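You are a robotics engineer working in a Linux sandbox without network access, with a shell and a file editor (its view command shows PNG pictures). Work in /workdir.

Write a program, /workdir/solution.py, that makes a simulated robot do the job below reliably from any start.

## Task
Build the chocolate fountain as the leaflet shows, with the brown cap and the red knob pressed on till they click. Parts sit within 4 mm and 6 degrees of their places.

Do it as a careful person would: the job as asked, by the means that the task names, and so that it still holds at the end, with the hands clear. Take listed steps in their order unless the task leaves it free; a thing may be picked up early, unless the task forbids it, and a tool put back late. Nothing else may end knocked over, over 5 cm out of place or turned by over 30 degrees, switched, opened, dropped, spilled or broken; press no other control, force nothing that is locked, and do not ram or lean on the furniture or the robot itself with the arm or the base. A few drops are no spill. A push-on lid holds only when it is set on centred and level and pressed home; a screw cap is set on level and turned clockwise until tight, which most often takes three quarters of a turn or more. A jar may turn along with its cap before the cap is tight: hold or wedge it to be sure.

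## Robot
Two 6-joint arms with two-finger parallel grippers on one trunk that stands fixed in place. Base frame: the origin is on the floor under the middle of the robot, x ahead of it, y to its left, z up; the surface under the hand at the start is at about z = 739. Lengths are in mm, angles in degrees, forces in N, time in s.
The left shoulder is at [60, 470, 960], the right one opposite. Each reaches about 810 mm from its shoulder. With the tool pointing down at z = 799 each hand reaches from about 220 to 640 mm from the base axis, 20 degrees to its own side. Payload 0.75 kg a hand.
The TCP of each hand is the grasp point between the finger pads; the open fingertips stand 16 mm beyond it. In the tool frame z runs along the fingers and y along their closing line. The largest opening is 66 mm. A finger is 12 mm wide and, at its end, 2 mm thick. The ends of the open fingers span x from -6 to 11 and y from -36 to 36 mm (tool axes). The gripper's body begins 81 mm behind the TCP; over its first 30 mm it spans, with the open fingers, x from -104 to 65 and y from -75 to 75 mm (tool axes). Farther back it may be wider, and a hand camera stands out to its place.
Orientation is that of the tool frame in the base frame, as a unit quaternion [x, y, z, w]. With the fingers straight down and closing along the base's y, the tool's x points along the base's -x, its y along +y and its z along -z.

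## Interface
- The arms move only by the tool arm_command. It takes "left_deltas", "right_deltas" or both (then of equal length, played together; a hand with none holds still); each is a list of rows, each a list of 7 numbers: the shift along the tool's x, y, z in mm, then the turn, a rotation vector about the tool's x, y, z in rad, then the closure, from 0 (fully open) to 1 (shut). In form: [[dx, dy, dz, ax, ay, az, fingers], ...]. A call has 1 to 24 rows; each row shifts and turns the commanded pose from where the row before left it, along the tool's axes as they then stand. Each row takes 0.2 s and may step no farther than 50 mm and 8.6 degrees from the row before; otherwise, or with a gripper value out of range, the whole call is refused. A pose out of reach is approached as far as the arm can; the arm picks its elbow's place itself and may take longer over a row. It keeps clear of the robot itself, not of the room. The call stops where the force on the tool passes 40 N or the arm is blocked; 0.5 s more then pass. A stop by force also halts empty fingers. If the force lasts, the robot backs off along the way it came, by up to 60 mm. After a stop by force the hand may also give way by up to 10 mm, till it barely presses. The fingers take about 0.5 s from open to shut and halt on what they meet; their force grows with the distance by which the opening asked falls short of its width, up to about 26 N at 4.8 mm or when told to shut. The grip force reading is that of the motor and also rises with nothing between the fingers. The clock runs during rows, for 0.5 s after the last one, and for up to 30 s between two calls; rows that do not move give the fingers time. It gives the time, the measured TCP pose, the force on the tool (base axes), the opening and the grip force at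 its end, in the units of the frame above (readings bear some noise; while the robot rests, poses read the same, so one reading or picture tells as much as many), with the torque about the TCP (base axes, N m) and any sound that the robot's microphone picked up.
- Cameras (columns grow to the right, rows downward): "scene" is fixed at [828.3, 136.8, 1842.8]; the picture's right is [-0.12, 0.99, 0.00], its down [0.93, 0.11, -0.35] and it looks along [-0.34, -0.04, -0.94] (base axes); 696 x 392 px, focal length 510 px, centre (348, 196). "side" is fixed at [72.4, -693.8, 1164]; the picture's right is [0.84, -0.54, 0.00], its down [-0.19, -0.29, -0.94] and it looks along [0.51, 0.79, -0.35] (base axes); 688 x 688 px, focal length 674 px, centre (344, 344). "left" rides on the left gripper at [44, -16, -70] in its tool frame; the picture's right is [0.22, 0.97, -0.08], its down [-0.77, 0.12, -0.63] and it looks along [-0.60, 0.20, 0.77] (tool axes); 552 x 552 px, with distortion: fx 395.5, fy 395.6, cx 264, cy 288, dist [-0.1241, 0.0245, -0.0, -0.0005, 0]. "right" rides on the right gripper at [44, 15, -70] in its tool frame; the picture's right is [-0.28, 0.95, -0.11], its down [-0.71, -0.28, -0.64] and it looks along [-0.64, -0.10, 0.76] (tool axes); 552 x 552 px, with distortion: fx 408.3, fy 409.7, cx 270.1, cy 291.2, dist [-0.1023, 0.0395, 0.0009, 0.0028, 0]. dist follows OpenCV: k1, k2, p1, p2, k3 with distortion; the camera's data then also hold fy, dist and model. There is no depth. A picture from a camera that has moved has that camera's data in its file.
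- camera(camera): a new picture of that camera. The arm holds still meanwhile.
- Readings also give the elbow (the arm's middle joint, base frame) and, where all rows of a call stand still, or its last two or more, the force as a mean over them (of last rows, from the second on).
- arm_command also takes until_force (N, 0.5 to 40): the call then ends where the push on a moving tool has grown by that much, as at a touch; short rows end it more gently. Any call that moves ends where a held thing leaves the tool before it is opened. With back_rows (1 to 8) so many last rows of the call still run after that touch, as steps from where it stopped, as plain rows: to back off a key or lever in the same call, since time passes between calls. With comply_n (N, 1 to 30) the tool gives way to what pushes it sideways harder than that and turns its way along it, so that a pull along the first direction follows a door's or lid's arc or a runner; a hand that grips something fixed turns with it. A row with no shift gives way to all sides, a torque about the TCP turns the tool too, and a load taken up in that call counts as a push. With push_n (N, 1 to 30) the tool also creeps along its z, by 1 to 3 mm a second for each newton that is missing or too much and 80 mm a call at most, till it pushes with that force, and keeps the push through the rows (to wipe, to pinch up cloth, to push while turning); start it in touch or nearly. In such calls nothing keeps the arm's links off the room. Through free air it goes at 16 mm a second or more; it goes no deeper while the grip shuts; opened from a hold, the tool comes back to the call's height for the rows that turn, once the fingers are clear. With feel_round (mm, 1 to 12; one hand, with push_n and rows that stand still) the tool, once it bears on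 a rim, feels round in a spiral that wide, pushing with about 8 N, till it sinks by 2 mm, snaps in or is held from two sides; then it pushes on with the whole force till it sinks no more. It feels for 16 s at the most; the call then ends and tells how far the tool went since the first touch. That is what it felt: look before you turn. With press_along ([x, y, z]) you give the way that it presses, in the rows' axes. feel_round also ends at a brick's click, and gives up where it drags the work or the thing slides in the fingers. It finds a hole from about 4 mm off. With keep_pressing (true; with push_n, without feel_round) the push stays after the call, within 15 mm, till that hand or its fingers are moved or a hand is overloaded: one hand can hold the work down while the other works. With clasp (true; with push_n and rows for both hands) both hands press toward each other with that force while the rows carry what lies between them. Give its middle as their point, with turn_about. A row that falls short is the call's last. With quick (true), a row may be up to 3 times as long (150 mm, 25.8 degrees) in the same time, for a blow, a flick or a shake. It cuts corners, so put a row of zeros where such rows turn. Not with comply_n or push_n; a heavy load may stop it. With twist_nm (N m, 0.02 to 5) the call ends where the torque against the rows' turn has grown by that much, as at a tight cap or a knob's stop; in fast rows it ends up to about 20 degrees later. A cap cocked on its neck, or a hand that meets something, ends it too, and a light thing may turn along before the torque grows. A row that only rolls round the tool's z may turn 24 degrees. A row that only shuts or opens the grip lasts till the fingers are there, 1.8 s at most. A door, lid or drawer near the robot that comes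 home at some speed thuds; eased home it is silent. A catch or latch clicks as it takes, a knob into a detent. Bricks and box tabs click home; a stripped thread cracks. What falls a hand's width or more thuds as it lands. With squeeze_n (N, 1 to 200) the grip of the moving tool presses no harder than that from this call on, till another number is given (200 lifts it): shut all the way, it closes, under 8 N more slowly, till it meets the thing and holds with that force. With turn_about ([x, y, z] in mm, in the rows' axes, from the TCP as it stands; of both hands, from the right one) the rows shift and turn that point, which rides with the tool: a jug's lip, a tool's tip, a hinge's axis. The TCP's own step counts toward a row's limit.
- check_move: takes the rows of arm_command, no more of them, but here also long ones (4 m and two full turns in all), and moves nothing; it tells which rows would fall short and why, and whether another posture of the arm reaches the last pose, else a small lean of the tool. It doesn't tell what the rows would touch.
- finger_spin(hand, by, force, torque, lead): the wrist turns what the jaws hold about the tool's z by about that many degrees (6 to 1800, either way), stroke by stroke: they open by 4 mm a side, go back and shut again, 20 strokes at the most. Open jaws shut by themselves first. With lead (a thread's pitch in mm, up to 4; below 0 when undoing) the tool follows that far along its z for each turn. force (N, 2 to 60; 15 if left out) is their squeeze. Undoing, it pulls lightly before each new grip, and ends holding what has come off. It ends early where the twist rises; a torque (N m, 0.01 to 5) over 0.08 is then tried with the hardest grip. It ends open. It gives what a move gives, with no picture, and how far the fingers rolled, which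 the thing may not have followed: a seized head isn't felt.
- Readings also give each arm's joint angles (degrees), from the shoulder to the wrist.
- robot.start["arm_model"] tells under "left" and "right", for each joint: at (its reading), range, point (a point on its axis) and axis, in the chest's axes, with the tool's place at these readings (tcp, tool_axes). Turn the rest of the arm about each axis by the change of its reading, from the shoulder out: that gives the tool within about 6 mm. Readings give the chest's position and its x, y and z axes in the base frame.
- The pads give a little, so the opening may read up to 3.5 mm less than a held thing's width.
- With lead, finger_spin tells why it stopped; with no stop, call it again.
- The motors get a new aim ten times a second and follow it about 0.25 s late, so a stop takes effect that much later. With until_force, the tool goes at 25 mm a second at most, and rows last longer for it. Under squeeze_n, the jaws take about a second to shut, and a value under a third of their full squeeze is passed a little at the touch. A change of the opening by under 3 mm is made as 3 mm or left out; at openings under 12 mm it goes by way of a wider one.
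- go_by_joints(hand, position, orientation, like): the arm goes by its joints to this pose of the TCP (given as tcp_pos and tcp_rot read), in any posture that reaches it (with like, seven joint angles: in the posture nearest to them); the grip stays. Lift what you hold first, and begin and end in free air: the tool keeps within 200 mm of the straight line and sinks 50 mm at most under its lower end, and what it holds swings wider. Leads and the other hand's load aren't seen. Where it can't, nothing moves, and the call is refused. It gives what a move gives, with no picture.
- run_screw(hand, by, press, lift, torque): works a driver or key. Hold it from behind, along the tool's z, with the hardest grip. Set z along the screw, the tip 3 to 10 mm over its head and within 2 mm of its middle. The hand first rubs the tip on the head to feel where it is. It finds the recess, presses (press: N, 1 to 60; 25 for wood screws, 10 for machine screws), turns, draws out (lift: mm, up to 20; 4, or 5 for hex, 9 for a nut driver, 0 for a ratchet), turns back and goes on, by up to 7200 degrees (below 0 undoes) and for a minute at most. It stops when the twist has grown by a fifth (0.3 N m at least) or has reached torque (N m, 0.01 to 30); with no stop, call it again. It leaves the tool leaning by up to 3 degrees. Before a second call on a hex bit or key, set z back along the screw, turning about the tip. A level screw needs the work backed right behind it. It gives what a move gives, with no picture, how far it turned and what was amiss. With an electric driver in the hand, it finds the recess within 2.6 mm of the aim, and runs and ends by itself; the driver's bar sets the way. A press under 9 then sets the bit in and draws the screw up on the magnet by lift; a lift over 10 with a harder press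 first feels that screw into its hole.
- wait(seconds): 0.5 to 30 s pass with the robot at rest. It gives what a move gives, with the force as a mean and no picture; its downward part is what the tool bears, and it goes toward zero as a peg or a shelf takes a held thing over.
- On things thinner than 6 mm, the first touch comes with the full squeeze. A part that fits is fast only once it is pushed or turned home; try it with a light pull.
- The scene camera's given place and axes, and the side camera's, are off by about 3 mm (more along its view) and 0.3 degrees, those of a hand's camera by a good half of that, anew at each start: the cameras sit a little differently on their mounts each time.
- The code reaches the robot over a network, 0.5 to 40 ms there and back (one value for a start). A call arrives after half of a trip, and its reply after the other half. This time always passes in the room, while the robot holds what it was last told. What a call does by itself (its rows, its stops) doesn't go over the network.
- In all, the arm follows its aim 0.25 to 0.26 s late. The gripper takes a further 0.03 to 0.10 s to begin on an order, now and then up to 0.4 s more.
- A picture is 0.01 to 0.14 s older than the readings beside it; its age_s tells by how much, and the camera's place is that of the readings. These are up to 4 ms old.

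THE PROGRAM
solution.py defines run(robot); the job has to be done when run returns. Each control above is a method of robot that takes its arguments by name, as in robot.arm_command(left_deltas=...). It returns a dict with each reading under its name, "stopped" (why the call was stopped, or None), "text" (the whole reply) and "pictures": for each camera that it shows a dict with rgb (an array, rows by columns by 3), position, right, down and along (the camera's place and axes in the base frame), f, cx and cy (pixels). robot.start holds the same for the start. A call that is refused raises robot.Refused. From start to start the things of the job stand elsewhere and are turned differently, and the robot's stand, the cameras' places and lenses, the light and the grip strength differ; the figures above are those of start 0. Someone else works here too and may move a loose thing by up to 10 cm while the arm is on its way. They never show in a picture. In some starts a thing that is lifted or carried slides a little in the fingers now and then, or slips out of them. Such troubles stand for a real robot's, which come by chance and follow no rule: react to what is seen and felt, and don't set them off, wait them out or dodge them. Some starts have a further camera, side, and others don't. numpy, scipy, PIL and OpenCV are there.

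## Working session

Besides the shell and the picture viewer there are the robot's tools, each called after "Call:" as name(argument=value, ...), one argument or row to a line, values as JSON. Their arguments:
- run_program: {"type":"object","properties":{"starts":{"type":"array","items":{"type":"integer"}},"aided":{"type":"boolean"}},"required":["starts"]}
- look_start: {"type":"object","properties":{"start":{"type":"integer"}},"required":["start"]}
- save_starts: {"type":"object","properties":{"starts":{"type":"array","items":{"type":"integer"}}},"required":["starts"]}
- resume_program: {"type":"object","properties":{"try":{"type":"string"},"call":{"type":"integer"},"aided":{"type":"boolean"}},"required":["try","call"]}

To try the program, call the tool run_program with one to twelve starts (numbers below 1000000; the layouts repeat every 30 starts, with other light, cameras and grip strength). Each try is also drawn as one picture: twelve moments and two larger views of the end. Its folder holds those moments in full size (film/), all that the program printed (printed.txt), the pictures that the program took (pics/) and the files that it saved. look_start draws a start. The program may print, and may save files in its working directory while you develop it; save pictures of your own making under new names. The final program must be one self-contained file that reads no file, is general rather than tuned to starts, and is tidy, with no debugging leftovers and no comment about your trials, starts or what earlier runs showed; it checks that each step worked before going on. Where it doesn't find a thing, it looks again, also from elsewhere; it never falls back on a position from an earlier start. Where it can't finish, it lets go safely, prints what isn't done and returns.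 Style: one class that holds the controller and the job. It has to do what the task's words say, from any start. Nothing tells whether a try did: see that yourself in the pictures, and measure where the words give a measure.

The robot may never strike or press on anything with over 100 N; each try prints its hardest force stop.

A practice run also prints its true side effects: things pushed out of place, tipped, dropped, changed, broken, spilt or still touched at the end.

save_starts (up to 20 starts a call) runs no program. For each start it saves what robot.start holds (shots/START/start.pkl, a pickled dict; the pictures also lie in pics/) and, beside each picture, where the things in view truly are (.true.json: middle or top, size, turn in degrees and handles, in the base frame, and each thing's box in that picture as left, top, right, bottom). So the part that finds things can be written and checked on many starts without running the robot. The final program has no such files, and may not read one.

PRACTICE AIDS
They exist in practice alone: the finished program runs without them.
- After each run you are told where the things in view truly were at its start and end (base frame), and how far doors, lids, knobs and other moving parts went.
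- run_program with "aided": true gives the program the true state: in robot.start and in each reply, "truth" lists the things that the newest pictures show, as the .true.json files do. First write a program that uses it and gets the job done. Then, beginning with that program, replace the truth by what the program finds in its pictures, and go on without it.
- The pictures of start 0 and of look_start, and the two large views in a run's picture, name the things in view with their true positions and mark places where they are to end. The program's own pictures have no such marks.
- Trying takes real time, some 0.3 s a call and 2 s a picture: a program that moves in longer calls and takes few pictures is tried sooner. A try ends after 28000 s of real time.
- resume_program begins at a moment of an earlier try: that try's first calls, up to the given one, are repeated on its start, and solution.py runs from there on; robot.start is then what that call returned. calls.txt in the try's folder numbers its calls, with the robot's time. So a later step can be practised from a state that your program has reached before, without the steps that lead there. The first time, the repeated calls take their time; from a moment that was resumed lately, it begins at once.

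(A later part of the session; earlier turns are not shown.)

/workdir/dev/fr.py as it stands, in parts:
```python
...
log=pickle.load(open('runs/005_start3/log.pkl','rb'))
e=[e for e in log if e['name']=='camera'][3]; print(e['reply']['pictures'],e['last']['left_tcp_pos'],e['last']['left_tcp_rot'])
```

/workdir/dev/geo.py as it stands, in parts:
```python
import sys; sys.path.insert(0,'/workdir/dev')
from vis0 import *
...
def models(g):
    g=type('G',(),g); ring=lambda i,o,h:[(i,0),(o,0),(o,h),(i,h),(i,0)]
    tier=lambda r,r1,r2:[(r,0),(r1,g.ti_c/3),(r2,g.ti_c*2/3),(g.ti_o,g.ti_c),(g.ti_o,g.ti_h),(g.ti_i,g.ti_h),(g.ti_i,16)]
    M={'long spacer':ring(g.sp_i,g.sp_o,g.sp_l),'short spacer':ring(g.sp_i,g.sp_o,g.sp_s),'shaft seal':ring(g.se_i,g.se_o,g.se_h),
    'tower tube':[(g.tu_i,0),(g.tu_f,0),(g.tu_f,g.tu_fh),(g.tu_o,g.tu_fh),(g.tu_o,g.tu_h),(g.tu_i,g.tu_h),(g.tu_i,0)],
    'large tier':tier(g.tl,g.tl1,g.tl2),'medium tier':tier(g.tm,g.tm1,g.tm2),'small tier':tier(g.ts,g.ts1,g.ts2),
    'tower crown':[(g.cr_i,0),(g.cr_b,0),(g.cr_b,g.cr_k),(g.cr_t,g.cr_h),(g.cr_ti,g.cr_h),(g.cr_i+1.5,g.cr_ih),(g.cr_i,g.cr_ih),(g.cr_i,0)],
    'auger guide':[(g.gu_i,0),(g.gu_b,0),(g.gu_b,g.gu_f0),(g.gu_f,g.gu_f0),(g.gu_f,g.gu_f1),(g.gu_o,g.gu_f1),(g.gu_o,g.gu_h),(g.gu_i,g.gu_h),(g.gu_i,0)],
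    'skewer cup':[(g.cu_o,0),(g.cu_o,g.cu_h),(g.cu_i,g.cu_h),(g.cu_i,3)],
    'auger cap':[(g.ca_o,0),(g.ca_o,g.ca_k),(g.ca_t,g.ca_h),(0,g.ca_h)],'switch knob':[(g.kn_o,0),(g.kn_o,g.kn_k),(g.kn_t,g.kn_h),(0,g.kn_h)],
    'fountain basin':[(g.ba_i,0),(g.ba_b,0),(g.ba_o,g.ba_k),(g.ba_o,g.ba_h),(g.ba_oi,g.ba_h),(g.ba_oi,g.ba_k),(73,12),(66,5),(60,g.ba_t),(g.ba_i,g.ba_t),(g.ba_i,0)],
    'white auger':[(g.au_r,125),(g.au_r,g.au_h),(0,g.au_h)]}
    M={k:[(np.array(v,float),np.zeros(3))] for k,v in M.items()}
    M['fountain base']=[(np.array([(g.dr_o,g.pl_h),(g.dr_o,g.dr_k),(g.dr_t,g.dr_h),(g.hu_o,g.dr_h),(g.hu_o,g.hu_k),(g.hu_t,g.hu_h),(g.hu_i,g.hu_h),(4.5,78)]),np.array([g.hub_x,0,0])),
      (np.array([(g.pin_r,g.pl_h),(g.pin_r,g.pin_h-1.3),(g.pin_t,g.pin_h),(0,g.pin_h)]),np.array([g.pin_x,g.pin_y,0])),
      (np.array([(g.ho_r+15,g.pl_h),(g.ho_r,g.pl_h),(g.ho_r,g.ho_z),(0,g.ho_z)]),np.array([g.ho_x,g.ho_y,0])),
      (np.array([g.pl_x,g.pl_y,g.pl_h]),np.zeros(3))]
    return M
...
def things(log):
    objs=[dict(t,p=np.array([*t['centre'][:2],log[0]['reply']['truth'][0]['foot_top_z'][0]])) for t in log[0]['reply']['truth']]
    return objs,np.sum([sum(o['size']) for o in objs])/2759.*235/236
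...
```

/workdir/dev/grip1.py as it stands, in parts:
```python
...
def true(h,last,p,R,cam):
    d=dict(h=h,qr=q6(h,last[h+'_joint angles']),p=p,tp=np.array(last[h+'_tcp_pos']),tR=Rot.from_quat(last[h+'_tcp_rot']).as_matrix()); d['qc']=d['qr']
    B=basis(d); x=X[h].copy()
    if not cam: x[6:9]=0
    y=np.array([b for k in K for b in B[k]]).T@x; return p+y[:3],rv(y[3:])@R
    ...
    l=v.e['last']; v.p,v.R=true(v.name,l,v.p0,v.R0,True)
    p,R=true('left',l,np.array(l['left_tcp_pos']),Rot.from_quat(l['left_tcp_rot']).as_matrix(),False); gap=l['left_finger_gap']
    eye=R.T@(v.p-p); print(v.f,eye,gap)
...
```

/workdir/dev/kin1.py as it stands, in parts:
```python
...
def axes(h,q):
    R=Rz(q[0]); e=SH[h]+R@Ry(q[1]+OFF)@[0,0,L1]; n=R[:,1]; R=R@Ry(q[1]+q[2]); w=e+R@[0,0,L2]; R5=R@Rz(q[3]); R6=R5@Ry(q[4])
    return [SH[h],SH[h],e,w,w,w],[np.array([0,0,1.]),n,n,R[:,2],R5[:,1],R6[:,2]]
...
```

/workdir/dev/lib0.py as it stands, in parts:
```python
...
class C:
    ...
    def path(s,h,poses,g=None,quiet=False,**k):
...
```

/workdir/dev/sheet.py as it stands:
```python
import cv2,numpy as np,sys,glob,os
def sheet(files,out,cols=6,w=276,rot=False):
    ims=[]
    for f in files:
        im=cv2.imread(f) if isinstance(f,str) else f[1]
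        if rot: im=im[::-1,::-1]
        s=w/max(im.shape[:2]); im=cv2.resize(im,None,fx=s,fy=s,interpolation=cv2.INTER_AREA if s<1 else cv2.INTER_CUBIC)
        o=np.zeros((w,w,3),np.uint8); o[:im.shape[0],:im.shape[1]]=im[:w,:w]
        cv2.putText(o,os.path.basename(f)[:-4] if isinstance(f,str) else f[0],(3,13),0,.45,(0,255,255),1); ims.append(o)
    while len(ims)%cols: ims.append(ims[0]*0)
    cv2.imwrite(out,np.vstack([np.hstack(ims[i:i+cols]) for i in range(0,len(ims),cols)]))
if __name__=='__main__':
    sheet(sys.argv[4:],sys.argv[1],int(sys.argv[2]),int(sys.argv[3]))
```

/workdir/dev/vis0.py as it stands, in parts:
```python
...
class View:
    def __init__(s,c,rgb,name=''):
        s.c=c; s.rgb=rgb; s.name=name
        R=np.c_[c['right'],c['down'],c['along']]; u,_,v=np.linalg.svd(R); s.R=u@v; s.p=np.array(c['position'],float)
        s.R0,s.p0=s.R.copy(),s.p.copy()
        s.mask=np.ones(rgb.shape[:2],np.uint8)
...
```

View /workdir/tmp/a.png

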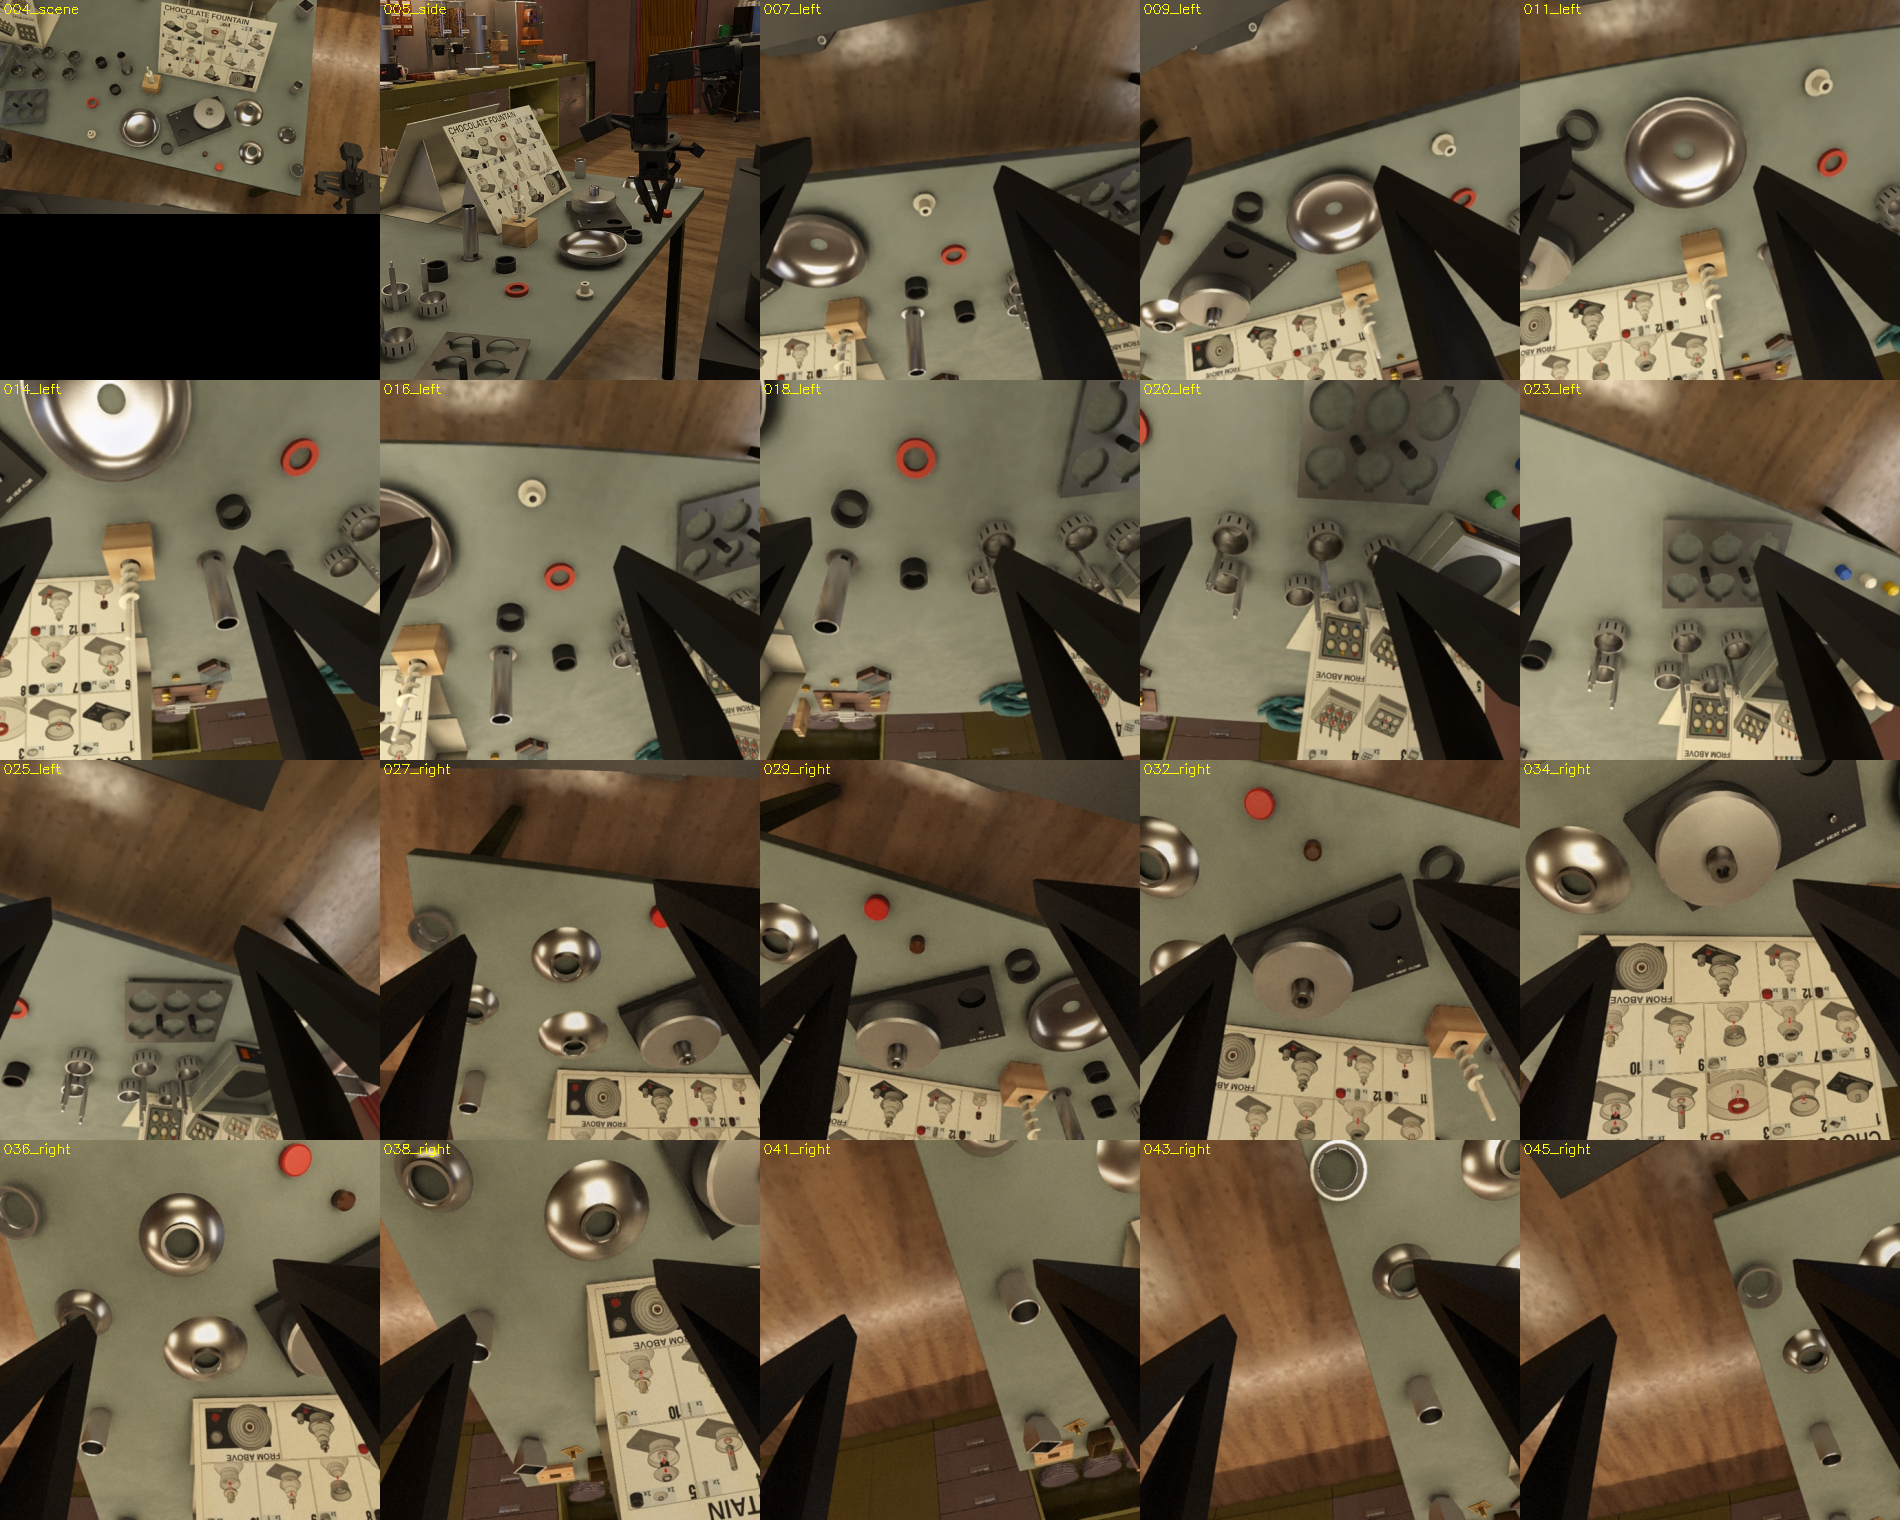

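```bash
mkdir -p /workdir/src && cd /workdir && cat > src/a_head.py <<'EOF'
"""Builds the chocolate fountain with two arms.

The hand cameras find the parts by their outlines. One Kalman filter holds the
poses of all things together with the errors of the arms' readings, and every
picture refines it. Lengths are in mm, angles in degrees, poses are 4 x 4
matrices and twists are (shift, rotation vector in rad).
"""
from itertools import product
from types import SimpleNamespace as Record

import cv2
import numpy as np
from numpy.linalg import inv, norm
from scipy.spatial import ConvexHull
from scipy.spatial.transform import Rotation

X, Y, Z = 0, 1, 2
DEG = np.pi / 180


def shift(x=0.0, y=0.0, z=0.0):
    """Pose(s) of a translation."""
    step = np.stack(np.broadcast_arrays(x, y, z), -1)
    pose = np.tile(np.eye(4), step.shape[:-1] + (1, 1))
    pose[..., :3, 3] = step
    return pose


def turn(axis, angle):
    """Pose(s) of a rotation about a coordinate axis."""
    angle = np.asarray(angle) * DEG
    i, j = (axis + 1) % 3, (axis + 2) % 3
    pose = np.tile(np.eye(4), angle.shape + (1, 1))
    pose[..., i, i] = pose[..., j, j] = np.cos(angle)
    pose[..., j, i] = np.sin(angle)
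    pose[..., i, j] = -np.sin(angle)
    return pose


def from_twist(twist):
    pose = shift(*twist[:3])
    pose[:3, :3] = cv2.Rodrigues(np.array(twist[3:6], float))[0]
    return pose


def to_twist(pose):
    return np.r_[pose[:3, 3], Rotation.from_matrix(pose[:3, :3]).as_rotvec()]


def adjoint(pose):
    """Matrix that takes a twist from the pose's own axes to the outer ones."""
    matrix = np.zeros((6, 6))
    matrix[:3, :3] = matrix[3:, 3:] = pose[:3, :3]
    matrix[:3, 3:] = np.cross(pose[:3, 3], pose[:3, :3].T).T
    return matrix


def moved(pose, points):
    return points @ np.swapaxes(pose[..., :3, :3], -1, -2) + pose[..., None, :3, 3]


def unit(vectors):
    return vectors / (norm(vectors, axis=-1, keepdims=True) + 1e-12)


def wrapped(angle):
    return (angle + 180) % 360 - 180


def lathe(*profile, at=(0, 0), drawn=True, solid=True):
    """A piece turned about z; its (r, z) profile runs outwards, up and inwards."""
    return Record(profile=np.array(profile, float), at=np.r_[at, 0.0], drawn=drawn, solid=solid)


def ring(inner, outer, height):
    return lathe((inner, 0), (outer, 0), (outer, height), (inner, height), (inner, 0))


def tier(rim, low, high):
    return lathe((rim, 0), (low, 6.1), (high, 12.3), (23.55, 18.4), (23.55, 28), (19.6, 28),
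                 (19.6, 16), (high - 1, 10.5), (rim - 2, 0), (rim, 0))


def convex(*corners, drawn=True):
    """A convex piece with its face planes and sharp edges."""
    hull = ConvexHull(np.array(corners, float))
    edges = [hull.points[np.delete(hull.simplices[i], k)]
             for (i, k), j in np.ndenumerate(hull.neighbors)
             if i < j and hull.equations[i, :3] @ hull.equations[j, :3] < 0.999]
    return Record(profile=None, planes=np.unique(hull.equations.round(6), axis=0),
                  edges=np.array(edges), faces=hull.points[hull.simplices], drawn=drawn, solid=True)


def box(xs, ys, zs, drawn=True):
    return convex(*product(xs, ys, zs), drawn=drawn)


# The arms.
HANDS = ("left", "right")
OTHER = {"left": "right", "right": "left"}
SIDE = {"left": 1, "right": -1}
SHOULDER = {hand: np.array([60.0, 470.0 * SIDE[hand], 960.0]) for hand in HANDS}
UPPER_ARM, FOREARM, WRIST_TO_TCP, ELBOW_OFFSET = 305.85, 300.0, 199.75, 11.23
JOINT_LOW = np.array([-170, -95, 24, -150, -100, -165])
JOINT_HIGH = np.array([170, 67, 160, 150, 121, 165])
FULL_GAP = 66.0

# The gripper in the tool frame; a finger's y counts outwards from its pad.
FINGER = [
    convex((-1.5, 0, 15.5), (8.5, 0, 15.5), (-1.5, 2.5, 15.5), (8.5, 2.5, 15.5),
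           (-14, 0, -52), (25, 0, -52), (-30, 22, -52), (14, 25, -52)),
    box((-35, 25), (-8, 34), (-72, -54)),
]
PALM = [
    box((-35, 17), (-80, 80), (-100, -72)),
    box((-35, 35), (-36, 36), (-200, -100)),
    convex(*product((-110, -60), (-25, 25), (-140, -92)), *product((-35,), (-25, 25), (-160, -120))),
]

# How far the readings may be off: joints, arm base, camera mount, and a rest
# that changes with the posture.
JOINT_ERROR = np.array([0.8, 0.8, 0.8, 2.5, 2.5, 2.5]) * DEG
FOOT_ERROR = np.r_[4, 4, 4, np.array([0.4, 0.4, 0.1]) * DEG]
MOUNT_ERROR = np.r_[2, 2, 4, np.full(3, 0.2 * DEG)]
WOBBLE_ERROR = np.r_[np.full(3, 0.35), np.full(3, 0.1 * DEG)]
ARM_ERROR = np.r_[JOINT_ERROR, FOOT_ERROR, MOUNT_ERROR, WOBBLE_ERROR]
JOINTS, FOOT, MOUNT, WOBBLE = (
    {hand: slice(24 * i + k, 24 * i + k + 6) for i, hand in enumerate(HANDS)} for k in (0, 6, 12, 18))
TABLE, SCALE, FIRST_THING = 48, 49, 50

# The things at their nominal size, each standing on z = 0.
HUB, PIN, RECESS = (-45.86, 0.0), (81.35, -38.5), (81.33, 32.75)
SHAPES = {
    "base": [
        lathe((65.3, 22.35), (65.3, 57.2), (61.5, 61.3), (14.35, 61.3), (14.35, 85.8),
              (12.04, 88.5), (7.07, 88.5), (4.5, 78), (0, 78), at=HUB),
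        lathe((3.6, 22.35), (3.6, 30.9), (2.5, 32.2), (0, 32.2), at=PIN),
        lathe((21.55, 22.35), (21.54, 22.35), (21.54, 9.4), (0, 9.4), at=RECESS, solid=False),
        box((-118, 118), (-72.2, 72.2), (2, 22.35)),
    ],
    "basin": [lathe((15.13, 0), (66, 0), (82.6, 28), (82.6, 32.8), (79.6, 32.8), (79.6, 28),
                    (73, 12), (66, 5), (60, 3.8), (15.13, 3.8), (15.13, 0))],
    "seal": [ring(15.1, 24.06, 9.7)],
    "tube": [lathe((15, 0), (25.9, 0), (25.9, 4.8), (17.9, 4.8), (17.9, 131), (15, 131), (15, 0))],
    "long spacer": [ring(19, 23.5, 32.8)],
    "short spacer": [ring(19, 23.5, 24.05)],
    "large tier": [tier(63.3, 56.9, 51.1)],
    "medium tier": [tier(50.8, 45.6, 40.3)],
    "small tier": [tier(39.3, 35.1, 31.1)],
    "crown": [lathe((19.2, 0), (23.8, 0), (23.8, 9.9), (27.9, 25), (24.9, 25), (20.7, 9.9),
                    (19.2, 9.9), (19.2, 0))],
    "auger": [lathe((0, 0), (3.87, 0), (3.87, 168.6), (0, 168.6)),
              lathe((4, 12), (13, 12), (13, 120), (4, 120), drawn=False)],
    "guide": [lathe((4.5, 0), (12.8, 0), (12.8, 5.65), (17.5, 5.65), (17.5, 8.4), (9.1, 8.4),
                    (9.1, 28.9), (4.5, 28.9), (4.5, 0))],
    "cap": [lathe((4, 0), (10.45, 0), (10.45, 15.9), (6.75, 20.25), (0, 20.25))],
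    "cup": [lathe((0, 0), (20, 0), (20, 67.4), (17, 67.4), (17, 3), (0, 3))],
    "knob": [lathe((4, 0), (15.3, 0), (15.3, 14.5), (13.6, 16.45), (0, 16.45))],
    "block": [box((-33, 33), (-33, 33), (0, 50)),
              lathe((15.51, 50), (15.5, 50), (15.5, 6), (0, 6), solid=False)],
}
EOF
cat > src/b_see.py <<'EOF'


class FountainJob:
    """The controller and the job."""

    def __init__(self, robot):
        self.robot = robot
        self.reading = robot.start
        self.things = []
        self.state = np.r_[np.zeros(48), 739.0, 1.0]
        self.cov = np.diag(np.r_[ARM_ERROR, ARM_ERROR, 8.0, 0.03] ** 2)
        self.last_look = {hand: self.joints(hand) for hand in HANDS}

    # ---------------------------------------------------------------- kinematics

    def joints(self, hand, reading=None):
        angles = np.array((reading or self.reading)[hand + "_joint angles"])
        return np.delete(angles, 2) * np.where([1, 0, 0, 1, 0, 1], -SIDE[hand], 1)

    def read_pose(self, hand, reading=None):
        reading = reading or self.reading
        pose = shift(*reading[hand + "_tcp_pos"])
        pose[:3, :3] = Rotation.from_quat(reading[hand + "_tcp_rot"]).as_matrix()
        return pose

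    @staticmethod
    def chain(hand, q):
        """Frames of the six joints and of the tool for joint angles q."""
        q = np.moveaxis(q, -1, 0)
        frames = [shift(*SHOULDER[hand]) @ turn(Z, q[0])]
        for link in (turn(Y, q[1] + ELBOW_OFFSET), shift(z=UPPER_ARM) @ turn(Y, q[2] - ELBOW_OFFSET),
                     shift(z=FOREARM) @ turn(Z, q[3]), turn(Y, q[4]), turn(Z, q[5]), shift(z=WRIST_TO_TCP)):
            frames.append(frames[-1] @ link)
        return frames

    def foot_error(self, hand):
        return shift(*SHOULDER[hand]) @ from_twist(self.state[FOOT[hand]]) @ shift(*-SHOULDER[hand])

    def true_chain(self, hand, q):
        foot = self.foot_error(hand)
        return [foot @ frame for frame in self.chain(hand, q + self.state[JOINTS[hand]] / DEG)]

    def likeness(self, hand, q):
        """How much of the posture's own error at the last picture still holds at q."""
        return np.exp(-(norm(q - self.last_look[hand]) / 20) ** 2)

    def tool_frame(self, hand, reading=None):
        """True pose of the tool, and its twist for a change in each of the filter's states."""
        q = self.joints(hand, reading)
        frames = self.true_chain(hand, q)
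        rounding = inv(self.chain(hand, q)[-1]) @ self.read_pose(hand, reading)
        pose = frames[-1] @ rounding @ from_twist(self.state[WOBBLE[hand]] * self.likeness(hand, q))
        basis = np.zeros((6, len(self.cov)))
        basis[:, JOINTS[hand]] = np.transpose([adjoint(frame)[:, 3 + axis]
                                               for frame, axis in zip(frames, (Z, Y, Y, Z, Y, Z))])
        basis[:, FOOT[hand]] = adjoint(shift(*SHOULDER[hand]))
        basis[:, WOBBLE[hand]] = adjoint(pose)
        return pose, basis

    def tool(self, hand):
        return self.tool_frame(hand)[0]

    # -------------------------------------------------------------------- filter

    @property
    def scale(self):
        return self.state[SCALE]

    @property
    def table(self):
        return self.state[TABLE]

    def carrier_frame(self, carrier):
        """Frame of what bears a thing: a hand, another thing, or the table (None)."""
        if carrier in HANDS:
            return self.tool_frame(carrier)
        if carrier:
            return self.thing_frame(carrier)
        basis = np.zeros((6, len(self.cov)))
        basis[Z, TABLE] = 1
        return shift(z=self.table), basis

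    def thing_frame(self, thing):
        pose, basis = self.carrier_frame(thing.carrier)
        pose = pose @ thing.local
        basis[:, thing.slot] = adjoint(pose)
        return pose, basis

    def pose(self, thing):
        return self.carrier_frame(thing.carrier)[0] @ thing.local

    @staticmethod
    def new_thing(kind, local):
        """A thing on the table that the filter doesn't hold yet."""
        points = np.vstack([piece.edges.reshape(-1, 3) if piece.profile is None else
                            np.vstack([np.insert(piece.profile * (sign, 1), 1, 0, 1) + piece.at for sign in (-1, 1)])
                            for piece in SHAPES[kind]])
        middle = (points.min(0) + points.max(0)) / 2
        return Record(kind=kind, pieces=SHAPES[kind], carrier=None, local=local, slot=None, middle=middle,
                      bound=norm(points - middle, axis=1).max(), radius=norm(points[:, :2], axis=1).max(),
                      height=points[:, Z].max(), score=0.0)

    def adopt(self, thing, spread):
        thing.slot = slice(len(self.cov), len(self.cov) + 6)
        self.cov = np.pad(self.cov, (0, 6))
        self.things.append(thing)
        self.loosen(thing, spread)

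    def attach(self, thing, carrier, pose, spread):
        """From now on the thing rides on the carrier, at about this pose."""
        thing.carrier = carrier
        thing.local = inv(self.carrier_frame(carrier)[0]) @ pose
        self.cov[thing.slot, :] = self.cov[:, thing.slot] = 0
        self.loosen(thing, spread)

    def loosen(self, thing, spread):
        """Allows for a move of (sideways, upward, tilt, spin) in the thing's own axes."""
        side, up, tilt, spin = spread
        self.cov[thing.slot, thing.slot] += np.diag([side, side, up, tilt * DEG, tilt * DEG, spin * DEG]) ** 2

    def change_posture(self, hand, q):
        kept, slot = self.likeness(hand, q), WOBBLE[hand]
        self.state[slot] *= kept
        self.cov[slot, :] *= kept
        self.cov[:, slot] *= kept
        self.cov[slot, slot] += (1 - kept ** 2) * np.diag(WOBBLE_ERROR ** 2)
        self.last_look[hand] = q

    def correct(self, link, information, pull):
        """Kalman update by a measurement of link @ state, given in information form."""
        cross = self.cov @ link.T
        gain = cross @ inv(np.eye(len(link)) + information @ link @ cross)
        step = gain @ pull
        self.cov -= gain @ information @ cross.T
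        self.cov = (self.cov + self.cov.T) / 2
        self.state += step[:FIRST_THING]
        for thing in self.things:
            thing.local = thing.local @ from_twist(step[thing.slot])

    # ------------------------------------------------------------------ pictures

    def make_view(self, camera, picture, reading):
        """A picture with its edges and, for eight directions, the distance to the nearest one."""
        given = shift(*picture["position"])
        given[:3, :3] = Rotation.from_matrix(np.c_[picture["right"], picture["down"], picture["along"]]).as_matrix()
        rgb = np.asarray(picture["rgb"], np.float32)
        opponent = np.array([[1, 1, 1], [0.9, -0.9, 0], [0.45, 0.45, -0.9]], np.float32) * 8
        tone = cv2.GaussianBlur(np.sqrt(rgb + 10) @ opponent.T, (0, 0), 0.7)
        dx, dy = (cv2.Sobel(tone, cv2.CV_32F, *order) / 8 for order in ((1, 0), (0, 1)))
        strength = np.sqrt((dx ** 2 + dy ** 2).sum(2))
        grain = max(0.45, float(np.percentile(strength, 40)))
        edges = cv2.Canny((dx * 64).astype(np.int16), (dy * 64).astype(np.int16),
                          64 * 2.2 * grain, 64 * 3.5 * grain, L2gradient=True) > 0
        angle = np.arctan2(2 * (dx * dy).sum(2), (dx ** 2 - dy ** 2).sum(2)) / 2
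        gaps = []
        for k in range(8):
            alike = edges & (np.abs(np.cos(angle - k * np.pi / 8)) > np.cos(20 * DEG))
            gap = cv2.distanceTransform((~alike).astype(np.uint8), cv2.DIST_L2, 3)
            gaps.append(np.minimum(gap * 4, 255).astype(np.uint8))
        view = Record(camera=camera, reading=reading, given=given, rgb=rgb.astype(np.uint8), tone=tone, grain=grain,
                      gaps=np.array(gaps), edge_pixels=np.argwhere(edges)[:, ::-1].astype(float),
                      edge_angles=angle[edges], edge_strength=strength[edges], size=np.array(edges.shape[::-1]),
                      focal=np.array([picture["f"], picture.get("fy", picture["f"])]),
                      centre=np.array([picture["cx"], picture["cy"]]) - 0.5,
                      dist=np.array(picture.get("dist", np.zeros(5)), float))
        self.place_view(view)
        return view

    def place_view(self, view):
        """Sets the camera's true pose from the filter's present state."""
        view.pose, view.basis = view.given, np.zeros((6, len(self.cov)))
        if view.camera in HANDS:
            mount = MOUNT[view.camera]
            tool, view.basis = self.tool_frame(view.camera, view.reading)
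            view.pose = (tool @ inv(self.read_pose(view.camera, view.reading)) @ view.given
                         @ from_twist(self.state[mount]))
            view.basis[:, mount] = adjoint(view.pose)

    @staticmethod
    def pixels(view, points):
        """Pixels of points given in the camera's frame."""
        depth = np.maximum(points[..., Z], 1)
        u, v = points[..., X] / depth, points[..., Y] / depth
        k1, k2, p1, p2, k3 = view.dist
        r2 = np.minimum(u * u + v * v, 1.6)
        radial = 1 + r2 * (k1 + r2 * (k2 + r2 * k3)) + 2 * np.clip(p1 * v + p2 * u, -0.1, 0.1)
        return np.stack([u * radial + p2 * r2, v * radial + p1 * r2], -1) * view.focal + view.centre

    @staticmethod
    def rays(view, pixels):
        matrix = np.r_[np.c_[np.diag(view.focal), view.centre], [[0, 0, 1]]]
        flat = cv2.undistortPoints(pixels[:, None], matrix, view.dist)[:, 0]
        return np.c_[flat, np.ones(len(flat))] @ view.pose[:3, :3].T

    @staticmethod
    def in_frame(view, pixels):
        return ((pixels > 3) & (pixels < view.size - 4)).all(-1)

    @staticmethod
    def piece_outline(piece, eye, step):
        """Points and tangents on the creases and silhouettes of a piece, as seen from the eye."""
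        points, tangents = [], []

        def add_line(start, end):
            count = max(1, int(norm(end - start) / step))
            points.append(start + np.outer((np.arange(count) + 0.5) / count, end - start))
            tangents.append(np.tile(unit(end - start), (count, 1)))

        if piece.profile is None:
            for edge in piece.edges:
                add_line(*edge)
            return np.vstack(points), np.vstack(tangents)
        profile, eye = piece.profile, eye - piece.at
        normals = unit(np.diff(profile, axis=0))[:, ::-1] * (1, -1)
        swing = normals[:, 0] * np.hypot(*eye[:2])
        facing = normals[:, 1] * (eye[Z] - profile[:-1, 1]) - normals[:, 0] * profile[:-1, 0]
        bearing, closed = np.arctan2(eye[Y], eye[X]), (profile[0] == profile[-1]).all()
        for i, (radius, height) in enumerate(profile[:-1]):
            if abs(facing[i]) < abs(swing[i]):
                for angle in bearing + np.array([-1, 1]) * np.arccos(-facing[i] / swing[i]):
                    add_line(*profile[i:i + 2, [0, 0, 1]] * (np.cos(angle), np.sin(angle), 1))
            count = max(12, int(2 * np.pi * radius / step)) if radius else 0
            angles = np.arange(count) * 2 * np.pi / max(count, 1)
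            before, after = (swing[k] * np.cos(angles) + facing[k] > 0 for k in (i - 1, i))
            if i == 0 and not closed:
                shown = after & piece.solid
            else:
                shown = before | after if normals[i] @ normals[i - 1] < 0.85 else before != after
            cos, sin = np.cos(angles[shown] + bearing), np.sin(angles[shown] + bearing)
            points.append(np.stack([radius * cos, radius * sin, height + 0 * cos], 1))
            tangents.append(np.stack([-sin, cos, 0 * cos], 1))
        return np.vstack(points) + piece.at, np.vstack(tangents)

    @staticmethod
    def piece_hides(piece, points, eye):
        """Which of the points lie behind the piece."""
        length = norm(eye - points, axis=1, keepdims=True)
        ray = (eye - points) / length
        with np.errstate(divide="ignore", invalid="ignore"):
            if piece.profile is None:
                slope = ray @ piece.planes[:, :3].T
                reach = -(points @ piece.planes[:, :3].T + piece.planes[:, 3] + 0.1) / slope
                entry = np.where(slope < 0, reach, -np.inf).max(1)
                return (entry > 0) & (entry < np.where(slope > 0, reach, length).min(1))
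            points = points - piece.at
            (r, z), (dr, dz) = piece.profile[:-1].T, np.diff(piece.profile, axis=0).T
            dz = np.where(dz == 0, 1e-3, dz)
            radius, flare = r + dr / dz * (points[:, 2:] - z), dr / dz * ray[:, 2:]
            a = (ray[:, :2] ** 2).sum(1, keepdims=True) - flare ** 2
            b = (points[:, :2] * ray[:, :2]).sum(1, keepdims=True) - radius * flare
            c = (points[:, :2] ** 2).sum(1, keepdims=True) - radius ** 2
            reach = (-b + np.array([-1, 1])[:, None, None] * np.sqrt(b * b - a * c)) / a
            share = (points[:, 2:] + reach * ray[:, 2:] - z) / dz
            return ((reach > 0.4) & (reach < length) & (share >= 0) & (share <= 1)).any((0, 2))

    @staticmethod
    def finger_poses(gap):
        return [np.diag([1, sign, 1, 1]) @ shift(y=gap / 2) for sign in (-1, 1)]

    def screens(self, view):
        """All that may hide something in this view, with its pose in the camera's frame."""
        to_camera, sized = inv(view.pose), np.diag([self.scale] * 3 + [1])
        screens = [Record(thing=thing, pose=to_camera @ self.pose(thing) @ sized, pieces=thing.pieces,
                          middle=thing.middle, bound=thing.bound) for thing in self.things]
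        for hand in HANDS:
            tool = to_camera @ self.tool_frame(hand, view.reading)[0]
            screens += [Record(thing=None, pose=tool @ finger, pieces=FINGER, middle=np.array([0, 10, -35]), bound=60)
                        for finger in self.finger_poses(view.reading[hand + "_finger_gap"] - 2)]
            if hand != view.camera:
                screens.append(Record(thing=None, pose=tool, pieces=PALM, middle=np.array([-20, 0, -125]), bound=110))
        for screen in screens:
            screen.inverse = inv(screen.pose)
        return screens

    def unhidden(self, points, screens, but=None):
        """Which of the points, given in the camera's frame, no screen hides."""
        shown = np.ones(len(points), bool)
        sight = unit(points)
        for screen in screens:
            if but is not None and screen.thing is but:
                continue
            middle = moved(screen.pose, screen.middle[None])[0]
            along = np.maximum(sight @ middle, 0)
            near = shown & (middle @ middle - along ** 2 < (screen.bound * 1.05) ** 2)
            if near.any():
                local = moved(screen.inverse, points[near])
                shown[near] = ~np.any([self.piece_hides(piece, local, screen.inverse[:3, 3])
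                                       for piece in screen.pieces], axis=0)
        return shown

    def outline(self, view, thing, relative, screens, spacing=4.0):
        """The visible outline of a thing whose pose in the camera's frame is relative, or None."""
        middle = moved(relative, thing.middle[None] * self.scale)[0]
        distance = norm(middle)
        if distance > thing.bound and np.arccos(middle[Z] / distance) - np.arcsin(thing.bound / distance) > 0.85:
            return None
        eye = inv(relative)[:3, 3] / self.scale
        step = max(spacing * distance / view.focal[0], thing.bound / 25)
        drawn = [piece for piece in thing.pieces if piece.drawn]
        points, tangents = map(np.vstack, zip(*[self.piece_outline(piece, eye, step) for piece in drawn]))
        own = ~np.any([self.piece_hides(piece, points, eye) for piece in drawn], axis=0)
        points, tangents = points[own] * self.scale, tangents[own]
        seen = moved(relative, points)
        shown = self.in_frame(view, self.pixels(view, seen))
        shown[shown] = self.unhidden(seen[shown], screens, thing)
        if shown.sum() < 8:
            return None
        return Record(points=points[shown], tangents=tangents[shown], share=shown.mean(),
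                      mm_per_px=distance / view.focal[0])

    def draw(self, view, outline, relative):
        """Pixels and normals of an outline, and the pixels' flow with the thing's twist and scale."""
        seen = moved(relative, outline.points)
        pixels = self.pixels(view, seen)
        slope = np.swapaxes(self.pixels(view, seen[:, None] + 0.01 * relative[:3, :3].T) - pixels[:, None], 1, 2) * 100
        normals = unit((slope @ outline.tangents[..., None])[:, ::-1, 0] * (-1, 1))
        flow = np.concatenate([slope, np.cross(outline.points[:, None], slope),
                               slope @ outline.points[..., None] / self.scale], 2)
        return pixels, normals, flow

    @staticmethod
    def edge_fit(view, pixels, normals, tolerance):
        """For each pixel, from 0 to 1, how near an edge with that normal lies."""
        direction = np.rint(np.arctan2(normals[..., Y], normals[..., X]) * 8 / np.pi).astype(int) % 8
        column, row = np.moveaxis(np.clip(pixels + 0.5, 0, view.size - 1).astype(int), -1, 0)
        return np.exp(-0.5 * (np.arange(256) / 4 / tolerance) ** 2)[view.gaps[direction, row, column]]

    @staticmethod
    def edge_peaks(view, pixels, normals, reach):
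        """Offsets and weights of the edges that cross each normal within reach."""
        offsets = np.arange(-reach - 1, reach + 2)
        line = pixels[:, None] + offsets[:, None] * normals[:, None]
        aside = normals[:, None, ::-1] * (-1.3, 1.3)
        tones = np.mean([cv2.remap(view.tone, (line + k * aside).astype(np.float32), None, cv2.INTER_LINEAR,
                                   borderMode=cv2.BORDER_REPLICATE) for k in (-1, 0, 1)], axis=0)
        slope = norm(np.diff(tones, axis=1), axis=2)
        before, here, after = slope[:, :-2], slope[:, 1:-1], slope[:, 2:]
        peak = (here > before) & (here >= after)
        fraction = 0.5 * (before - after) / np.minimum(before - 2 * here + after, -1e-6)
        return (offsets[1:-2] + 0.5 + np.where(peak, fraction, 0),
                peak * np.clip((here / view.grain - 1.8) / 4, 0, 1))

    def rough_twists(self, view, outline, relative, prior):
        """A few twists within the prior that lay the outline near edges."""
        pixels, normals, flow = (array[::len(array) // 120 + 1] for array in self.draw(view, outline, relative))
        values, vectors = np.linalg.eigh(prior)
        root = vectors * np.sqrt(np.maximum(values, 0))
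        flow = flow @ root
        spread = np.sqrt((flow ** 2).sum() / len(flow) / 2)
        if spread < 1.5:
            return np.zeros((1, 7)), spread
        random = np.random.default_rng(0)
        best, width = np.zeros((1, 7)), 1.3
        while True:
            tries = np.repeat(best, 2400 // len(best), 0)
            tries = np.vstack([best, tries + width * random.normal(size=tries.shape)])
            flows = (tries @ flow.reshape(-1, 7).T).reshape(len(tries), -1, 2)
            tolerance = max(1.2, width * spread / 9)
            merit = self.edge_fit(view, pixels + flows, normals, tolerance).mean(1) - 0.004 * (tries ** 2).sum(1)
            kept = []
            for i in np.argsort(-merit)[:150]:
                if len(kept) < 8 and all(np.abs(flows[i] - flows[k]).mean() > 1.2 * tolerance for k in kept):
                    kept.append(i)
            best, width = tries[kept], width / 2
            if width * spread < 2.5:
                return best[:3] @ root.T, spread

    def refine(self, view, outline, relative, prior, twist):
        """Draws the outline onto the edges, beginning at the given twist and change of scale."""
        noise = 0.4 + 0.08 / outline.mm_per_px
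        worth = min(1.0, 20 * np.sqrt(outline.share) / len(outline.points))
        rows = np.arange(len(outline.points))
        for tolerances in ((3.0, 2.3, 1.8), (1.5, 1.2, 1.2)):
            sized = Record(points=outline.points * (1 + twist[6] / self.scale), tangents=outline.tangents)
            pixels, normals, flow = self.draw(view, sized, relative @ from_twist(twist))
            slope = (normals[:, None] @ flow)[:, 0]
            offsets, weights = self.edge_peaks(view, pixels, normals, 6)
            offsets = offsets + (slope @ twist)[:, None]
            for tolerance in tolerances:
                tolerance = np.hypot(tolerance, 0.2 / outline.mm_per_px)
                fits = weights * np.exp(-0.5 * ((offsets - (slope @ twist)[:, None]) / tolerance) ** 2)
                chosen = fits.argmax(1)
                weighted = slope.T * fits[rows, chosen] * worth / noise ** 2
                information, pull = weighted @ slope, weighted @ offsets[rows, chosen]
                strain = np.linalg.solve(np.eye(7) + information @ prior, pull)
                twist = prior @ strain
        return Record(twist=twist, information=information, pull=pull, score=fits[rows, chosen].mean(),
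                      surprise=twist @ strain, share=outline.share)

    def measure(self, view, thing, screens):
        """Matches one thing in one view and, if it fits, corrects the filter. None if out of sight."""
        self.place_view(view)
        pose, basis = self.thing_frame(thing)
        relative = inv(view.pose) @ pose
        outline = self.outline(view, thing, relative, screens)
        if outline is None or outline.share < 0.12:
            return None
        link = np.vstack([adjoint(inv(pose)) @ (basis - view.basis), np.eye(1, len(self.cov), SCALE)])
        prior = link @ self.cov @ link.T
        twists, spread = self.rough_twists(view, outline, relative, prior)
        if spread > 3 and outline.share < 0.3:
            return None
        matches = []
        for twist in twists:
            if twist.any():
                twist = self.refine(view, outline, relative, prior, twist).twist
                outline = self.outline(view, thing, relative @ from_twist(twist), screens) or outline
            matches.append(self.refine(view, outline, relative, prior, twist))
        match = max(matches, key=lambda match: match.score - 0.004 * match.surprise)
        match.spread = spread
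        match.good = match.score > (0.5 if spread > 3 else 0.42) and match.surprise < 30
        if match.good:
            self.correct(link, match.information, match.pull)
        return match

    def study(self, view, things):
        """Measures the things in a hand's view, in the given order."""
        self.change_posture(view.camera, self.joints(view.camera, view.reading))
        self.place_view(view)
        screens, matches = self.screens(view), []
        for thing in things:
            matches.append(self.measure(view, thing, screens))
            if matches[-1] and matches[-1].good and matches[-1].spread > 3:
                self.place_view(view)
                screens = self.screens(view)
        return matches
EOF
cat > dev/mk.sh <<'EOF'
#!/bin/bash
cd /workdir; cat src/[a-z]_*.py > dev/job.py
EOF
chmod +x dev/mk.sh; dev/mk.sh
cat > dev/off.py <<'EOF'
import sys,pickle,time,glob; sys.path.insert(0,'/workdir/dev')
from job import *
from sheet import sheet
np.set_printoptions(suppress=True,precision=2,linewidth=220)
NAME={'fountain base':'base','fountain basin':'basin','shaft seal':'seal','tower tube':'tube','tower crown':'crown','white auger':'auger','auger guide':'guide','skewer cup':'cup','auger cap':'cap','switch knob':'knob'}
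STARTS=[0,1,2,5,9,12,16,21,26,28]
def load(s):
    V,T,_=pickle.load(open(f'/workdir/runs/010_start{s}/views.pkl','rb'))
    st=pickle.load(open(f'/workdir/shots/{s}/start.pkl','rb'))
    j=FountainJob(Record(start=st)); views=[j.make_view(*v) for v in V]
    for t in T: t['kind']=NAME.get(t['name'],t['name'])
    return j,views,T
def overlay(j,v,z=1,things=None,fingers=True):
    j.place_view(v); S=j.screens(v)
    im=cv2.resize((255*(v.rgb[:,:,::-1]/255.)**.7).astype(np.uint8),None,fx=z,fy=z,interpolation=cv2.INTER_CUBIC)
    dot=lambda p,c: cv2.circle(im,tuple((((p+.5)*z-.5)*16).astype(int)),14,c,-1,cv2.LINE_AA,4)
    for t in things or j.things:
        rel=inv(v.pose)@j.pose(t); o=j.outline(v,t,rel,S)
        if o:
            p,n,_=j.draw(v,o,rel); off,w=j.edge_peaks(v,p,n,3); f=(w*np.exp(-.5*(off/1.3)**2)).max(1)
            for a,b in zip(p,f): dot(a,(0,255,0) if b>.4 else (255,0,255))
    if fingers:
      for s in S:
        if s.thing is None:
            for pc in s.pieces:
                for a,b in pc.edges:
                    P=moved(s.pose,np.linspace(a,b,25)); u=j.pixels(v,P)
                    for p in u[j.in_frame(v,u)]: dot(p,(255,200,0))
    return im
EOF
cat > dev/t1.py <<'EOF'
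from off import *
out=[]
for s in map(int,sys.argv[1:]):
    t0=time.time(); j,views,T=load(s); print(time.time()-t0,[round(v.grain,2) for v in views[::3]])
    H=[v for v in views if v.camera in HANDS]; P0=j.cov.copy()
    b=j.new_thing('base',shift(*T[0]['centre'][:2])@turn(Z,T[0]['yaw'])); j.adopt(b,(6,0,0,2))
    for v in H:
        m=j.study(v,[b])[0]
        if m: print(v.camera,'%.2f %.2f %.1f %.1f'%(m.share,m.score,m.spread,m.surprise),m.good)
    print(j.state[:18],j.state[24:42],j.state[48:],time.time()-t0)
    for t in T[1:]: j.adopt(j.new_thing(t['kind'],shift(*t['centre'][:2],6*(t['kind']=='auger'))),(4,0,0,0))
    R={}
    for v in H:
        for t,m in zip(j.things,j.study(v,j.things)):
            if m: R.setdefault(t.slot.start,[]).append('%.2f/%.0f'%(m.score,m.surprise))
    for t,tt in zip(j.things,T): print(t.kind,j.pose(t)[:2,3]-tt['centre'][:2],*R.get(t.slot.start,[]))
    print(j.state[:18],j.state[24:42],j.state[48:],T[0]['foot_top_z'],sum(sum(t['size']) for t in T)/2947.3,j.scale,time.time()-t0)
    out+=[(str(s),overlay(j,v)) for v in (H[2],H[4],H[13])]
sheet(out,'tmp/a.png',3,552)
EOF
export OMP_NUM_THREADS=1; python3 dev/t1.py 0 26
```

```text
1.2025296688079834 [1.48, 0.83, 0.87, 0.71, 1.01, 1.03, 1.25]
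left 0.51 0.75 23.9 2.7 True
left 0.96 0.74 4.4 1.6 True
left 0.95 0.77 2.0 0.8 True
left 0.61 0.74 1.9 1.4 True
left 0.22 0.69 1.3 0.6 True
right 0.79 0.83 23.4 0.4 True
right 0.39 0.77 2.4 0.9 True
right 0.26 0.81 1.9 0.5 True
[-0.01  0.01 -0.    0.05 -0.01  0.01 -0.89 -2.68  0.92  0.    0.   -0.   -0.26 -0.85 -1.6  -0.   -0.   -0.  ] [-0.   -0.    0.   -0.   -0.01  0.01  0.28  1.86 -0.99 -0.   -0.   -0.    0.19  0.16  0.31 -0.   -0.   -0.  ] [739.3    0.99] 1.5099592208862305
base [-0.32  0.41] 0.73/0 0.74/0 0.77/0 0.74/1 0.68/0 0.82/0 0.70/0 0.80/0
basin [-0.47  0.48] 0.68/1 0.49/2 0.61/4 0.59/2 0.69/0
seal [-0.08  0.17] 0.88/1 0.89/7 0.94/9 0.93/0
tube [-0.65 -0.16] 0.72/0 0.68/2 0.74/1 0.80/0 0.70/1 0.66/1 0.72/2 0.72/0
long spacer [0.36 0.32] 0.93/1 0.40/1 0.90/1 0.90/1 0.85/1 0.05/0
large tier [-0.28  0.7 ] 0.69/0 0.71/0 0.73/4 0.75/1 0.72/2 0.71/0 0.72/1
short spacer [0.57 0.35] 0.69/0 0.80/5 0.82/2 0.78/1
medium tier [-0.51  0.64] 0.89/1 0.87/0 0.90/1 0.74/1
short spacer [1.7  0.42] 0.74/1 0.49/16 0.71/26 0.72/1 0.73/8 0.21/3
small tier [0.04 0.4 ] 0.76/0 0.81/3 0.87/0 0.91/2 0.00/0
crown [-0.29 -0.09] 0.63/1 0.09/4 0.58/1 0.73/5 0.60/2 0.62/2 0.80/1
auger [ 0.21 -0.08] 0.60/1 0.23/0 0.41/1 0.45/1 0.39/1
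guide [-0.12  0.28] 0.91/0 0.90/0 0.88/1 0.87/2 0.87/1 0.88/0 0.35/0
cup [ 1.15 -0.06] 0.82/3 0.83/18 0.50/1 0.79/2 0.71/6 0.77/3 0.75/8 0.54/2
cap [-0.2  -0.61] 0.88/0
knob [-0.19  0.12] 0.79/0 0.89/2 0.84/1 0.92/0
[-0.01 -0.   -0.    0.05 -0.01  0.01 -0.69 -3.9   0.61  0.01  0.   -0.    0.65  0.48 -3.44 -0.   -0.   -0.  ] [-0.   -0.01  0.    0.   -0.02  0.01 -0.77  0.57 -1.03 -0.01  0.   -0.    0.4   0.06 -4.   -0.   -0.   -0.  ] [740.7    0.99] [739.0, 827.0] 0.99684456960608 0.9921771430996225 2.3758513927459717
1.4484260082244873 [1.1, 0.89, 0.81, 0.84, 1.43, 1.16, 1.35]
left 1.00 0.81 23.6 1.5 True
left 0.36 0.82 2.9 1.1 True
right 0.57 0.81 25.9 0.7 True
right 0.97 0.78 3.5 1.6 True
right 0.99 0.73 1.8 0.5 True
right 0.81 0.75 1.8 1.0 True
right 0.29 0.76 1.3 0.5 True
right 0.25 0.83 1.3 0.8 True
[ 0.    0.01  0.    0.04  0.02  0.01  0.62 -1.14 -0.1   0.    0.    0.   -0.32  0.25  0.76  0.    0.    0.  ] [ 0.    0.   -0.   -0.   -0.01  0.05 -0.94  0.5   0.13 -0.    0.01  0.    0.11 -0.63 -0.59  0.   -0.   -0.  ] [738.89   0.98] 1.7693400382995605
base [0.14 0.03] 0.81/0 0.82/1 0.81/0 0.78/0 0.73/1 0.75/0 0.70/0 0.82/1
basin [-0.71 -0.15] 0.62/0 0.59/2 0.71/3 0.73/3 0.63/1 0.62/2 0.34/5
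seal [-2.63  0.43] 0.96/0 0.67/1 0.93/6 0.94/4 0.95/5 0.95/1 0.95/1
tube [-1.17  0.51] 0.86/1 0.88/0 0.78/2 0.83/3 0.75/1 0.78/3
long spacer [-1.44  0.94] 0.76/2 0.83/1 0.84/1 0.90/1 0.93/0 0.79/1 0.89/2
large tier [-0.18  0.57] 0.70/1 0.63/3 0.49/0 0.68/2 0.65/0 0.68/2 0.51/0
short spacer [-1.21  0.21] 0.90/0 0.93/0 0.84/2 0.71/2
medium tier [0.19 0.27] 0.84/0 0.75/1 0.85/1 0.92/1 0.92/0 0.39/0
short spacer [-1.57  0.25] 0.87/0 0.85/4 0.86/0 0.88/1 0.83/0
small tier [0.84 1.19] 0.74/0 0.75/1 0.81/2 0.97/0 0.90/0 0.79/0
crown [1.17 0.33] 0.53/0 0.79/0 0.88/1 0.66/0
auger [ 7.55 -4.39] 0.52/9 0.42/7 0.30/5 0.40/2 0.54/17 0.33/2 0.36/2
guide [-2.4   0.62] 0.92/1 0.93/4 0.91/0 0.88/3
cup [0.68 1.49] 0.85/1 0.81/0 0.75/1 0.67/1 0.76/0 0.77/0
cap [-0.56 -0.09] 0.79/0 0.94/0 0.87/1
knob [-0.15 -0.36] 0.83/0 0.88/0 0.94/0 0.94/1
[-0.01  0.01  0.    0.04  0.02  0.    2.89 -2.14  1.78  0.01  0.   -0.    0.34 -0.95  2.04 -0.    0.   -0.  ] [ 0.   -0.   -0.01 -0.01 -0.01  0.05 -1.08  0.25 -2.59 -0.    0.01  0.    0.66 -0.14 -1.99 -0.   -0.   -0.  ] [742.22   0.98] [742.0, 829.0] 0.9815763580225969 0.9777714561683493 2.6800644397735596
```

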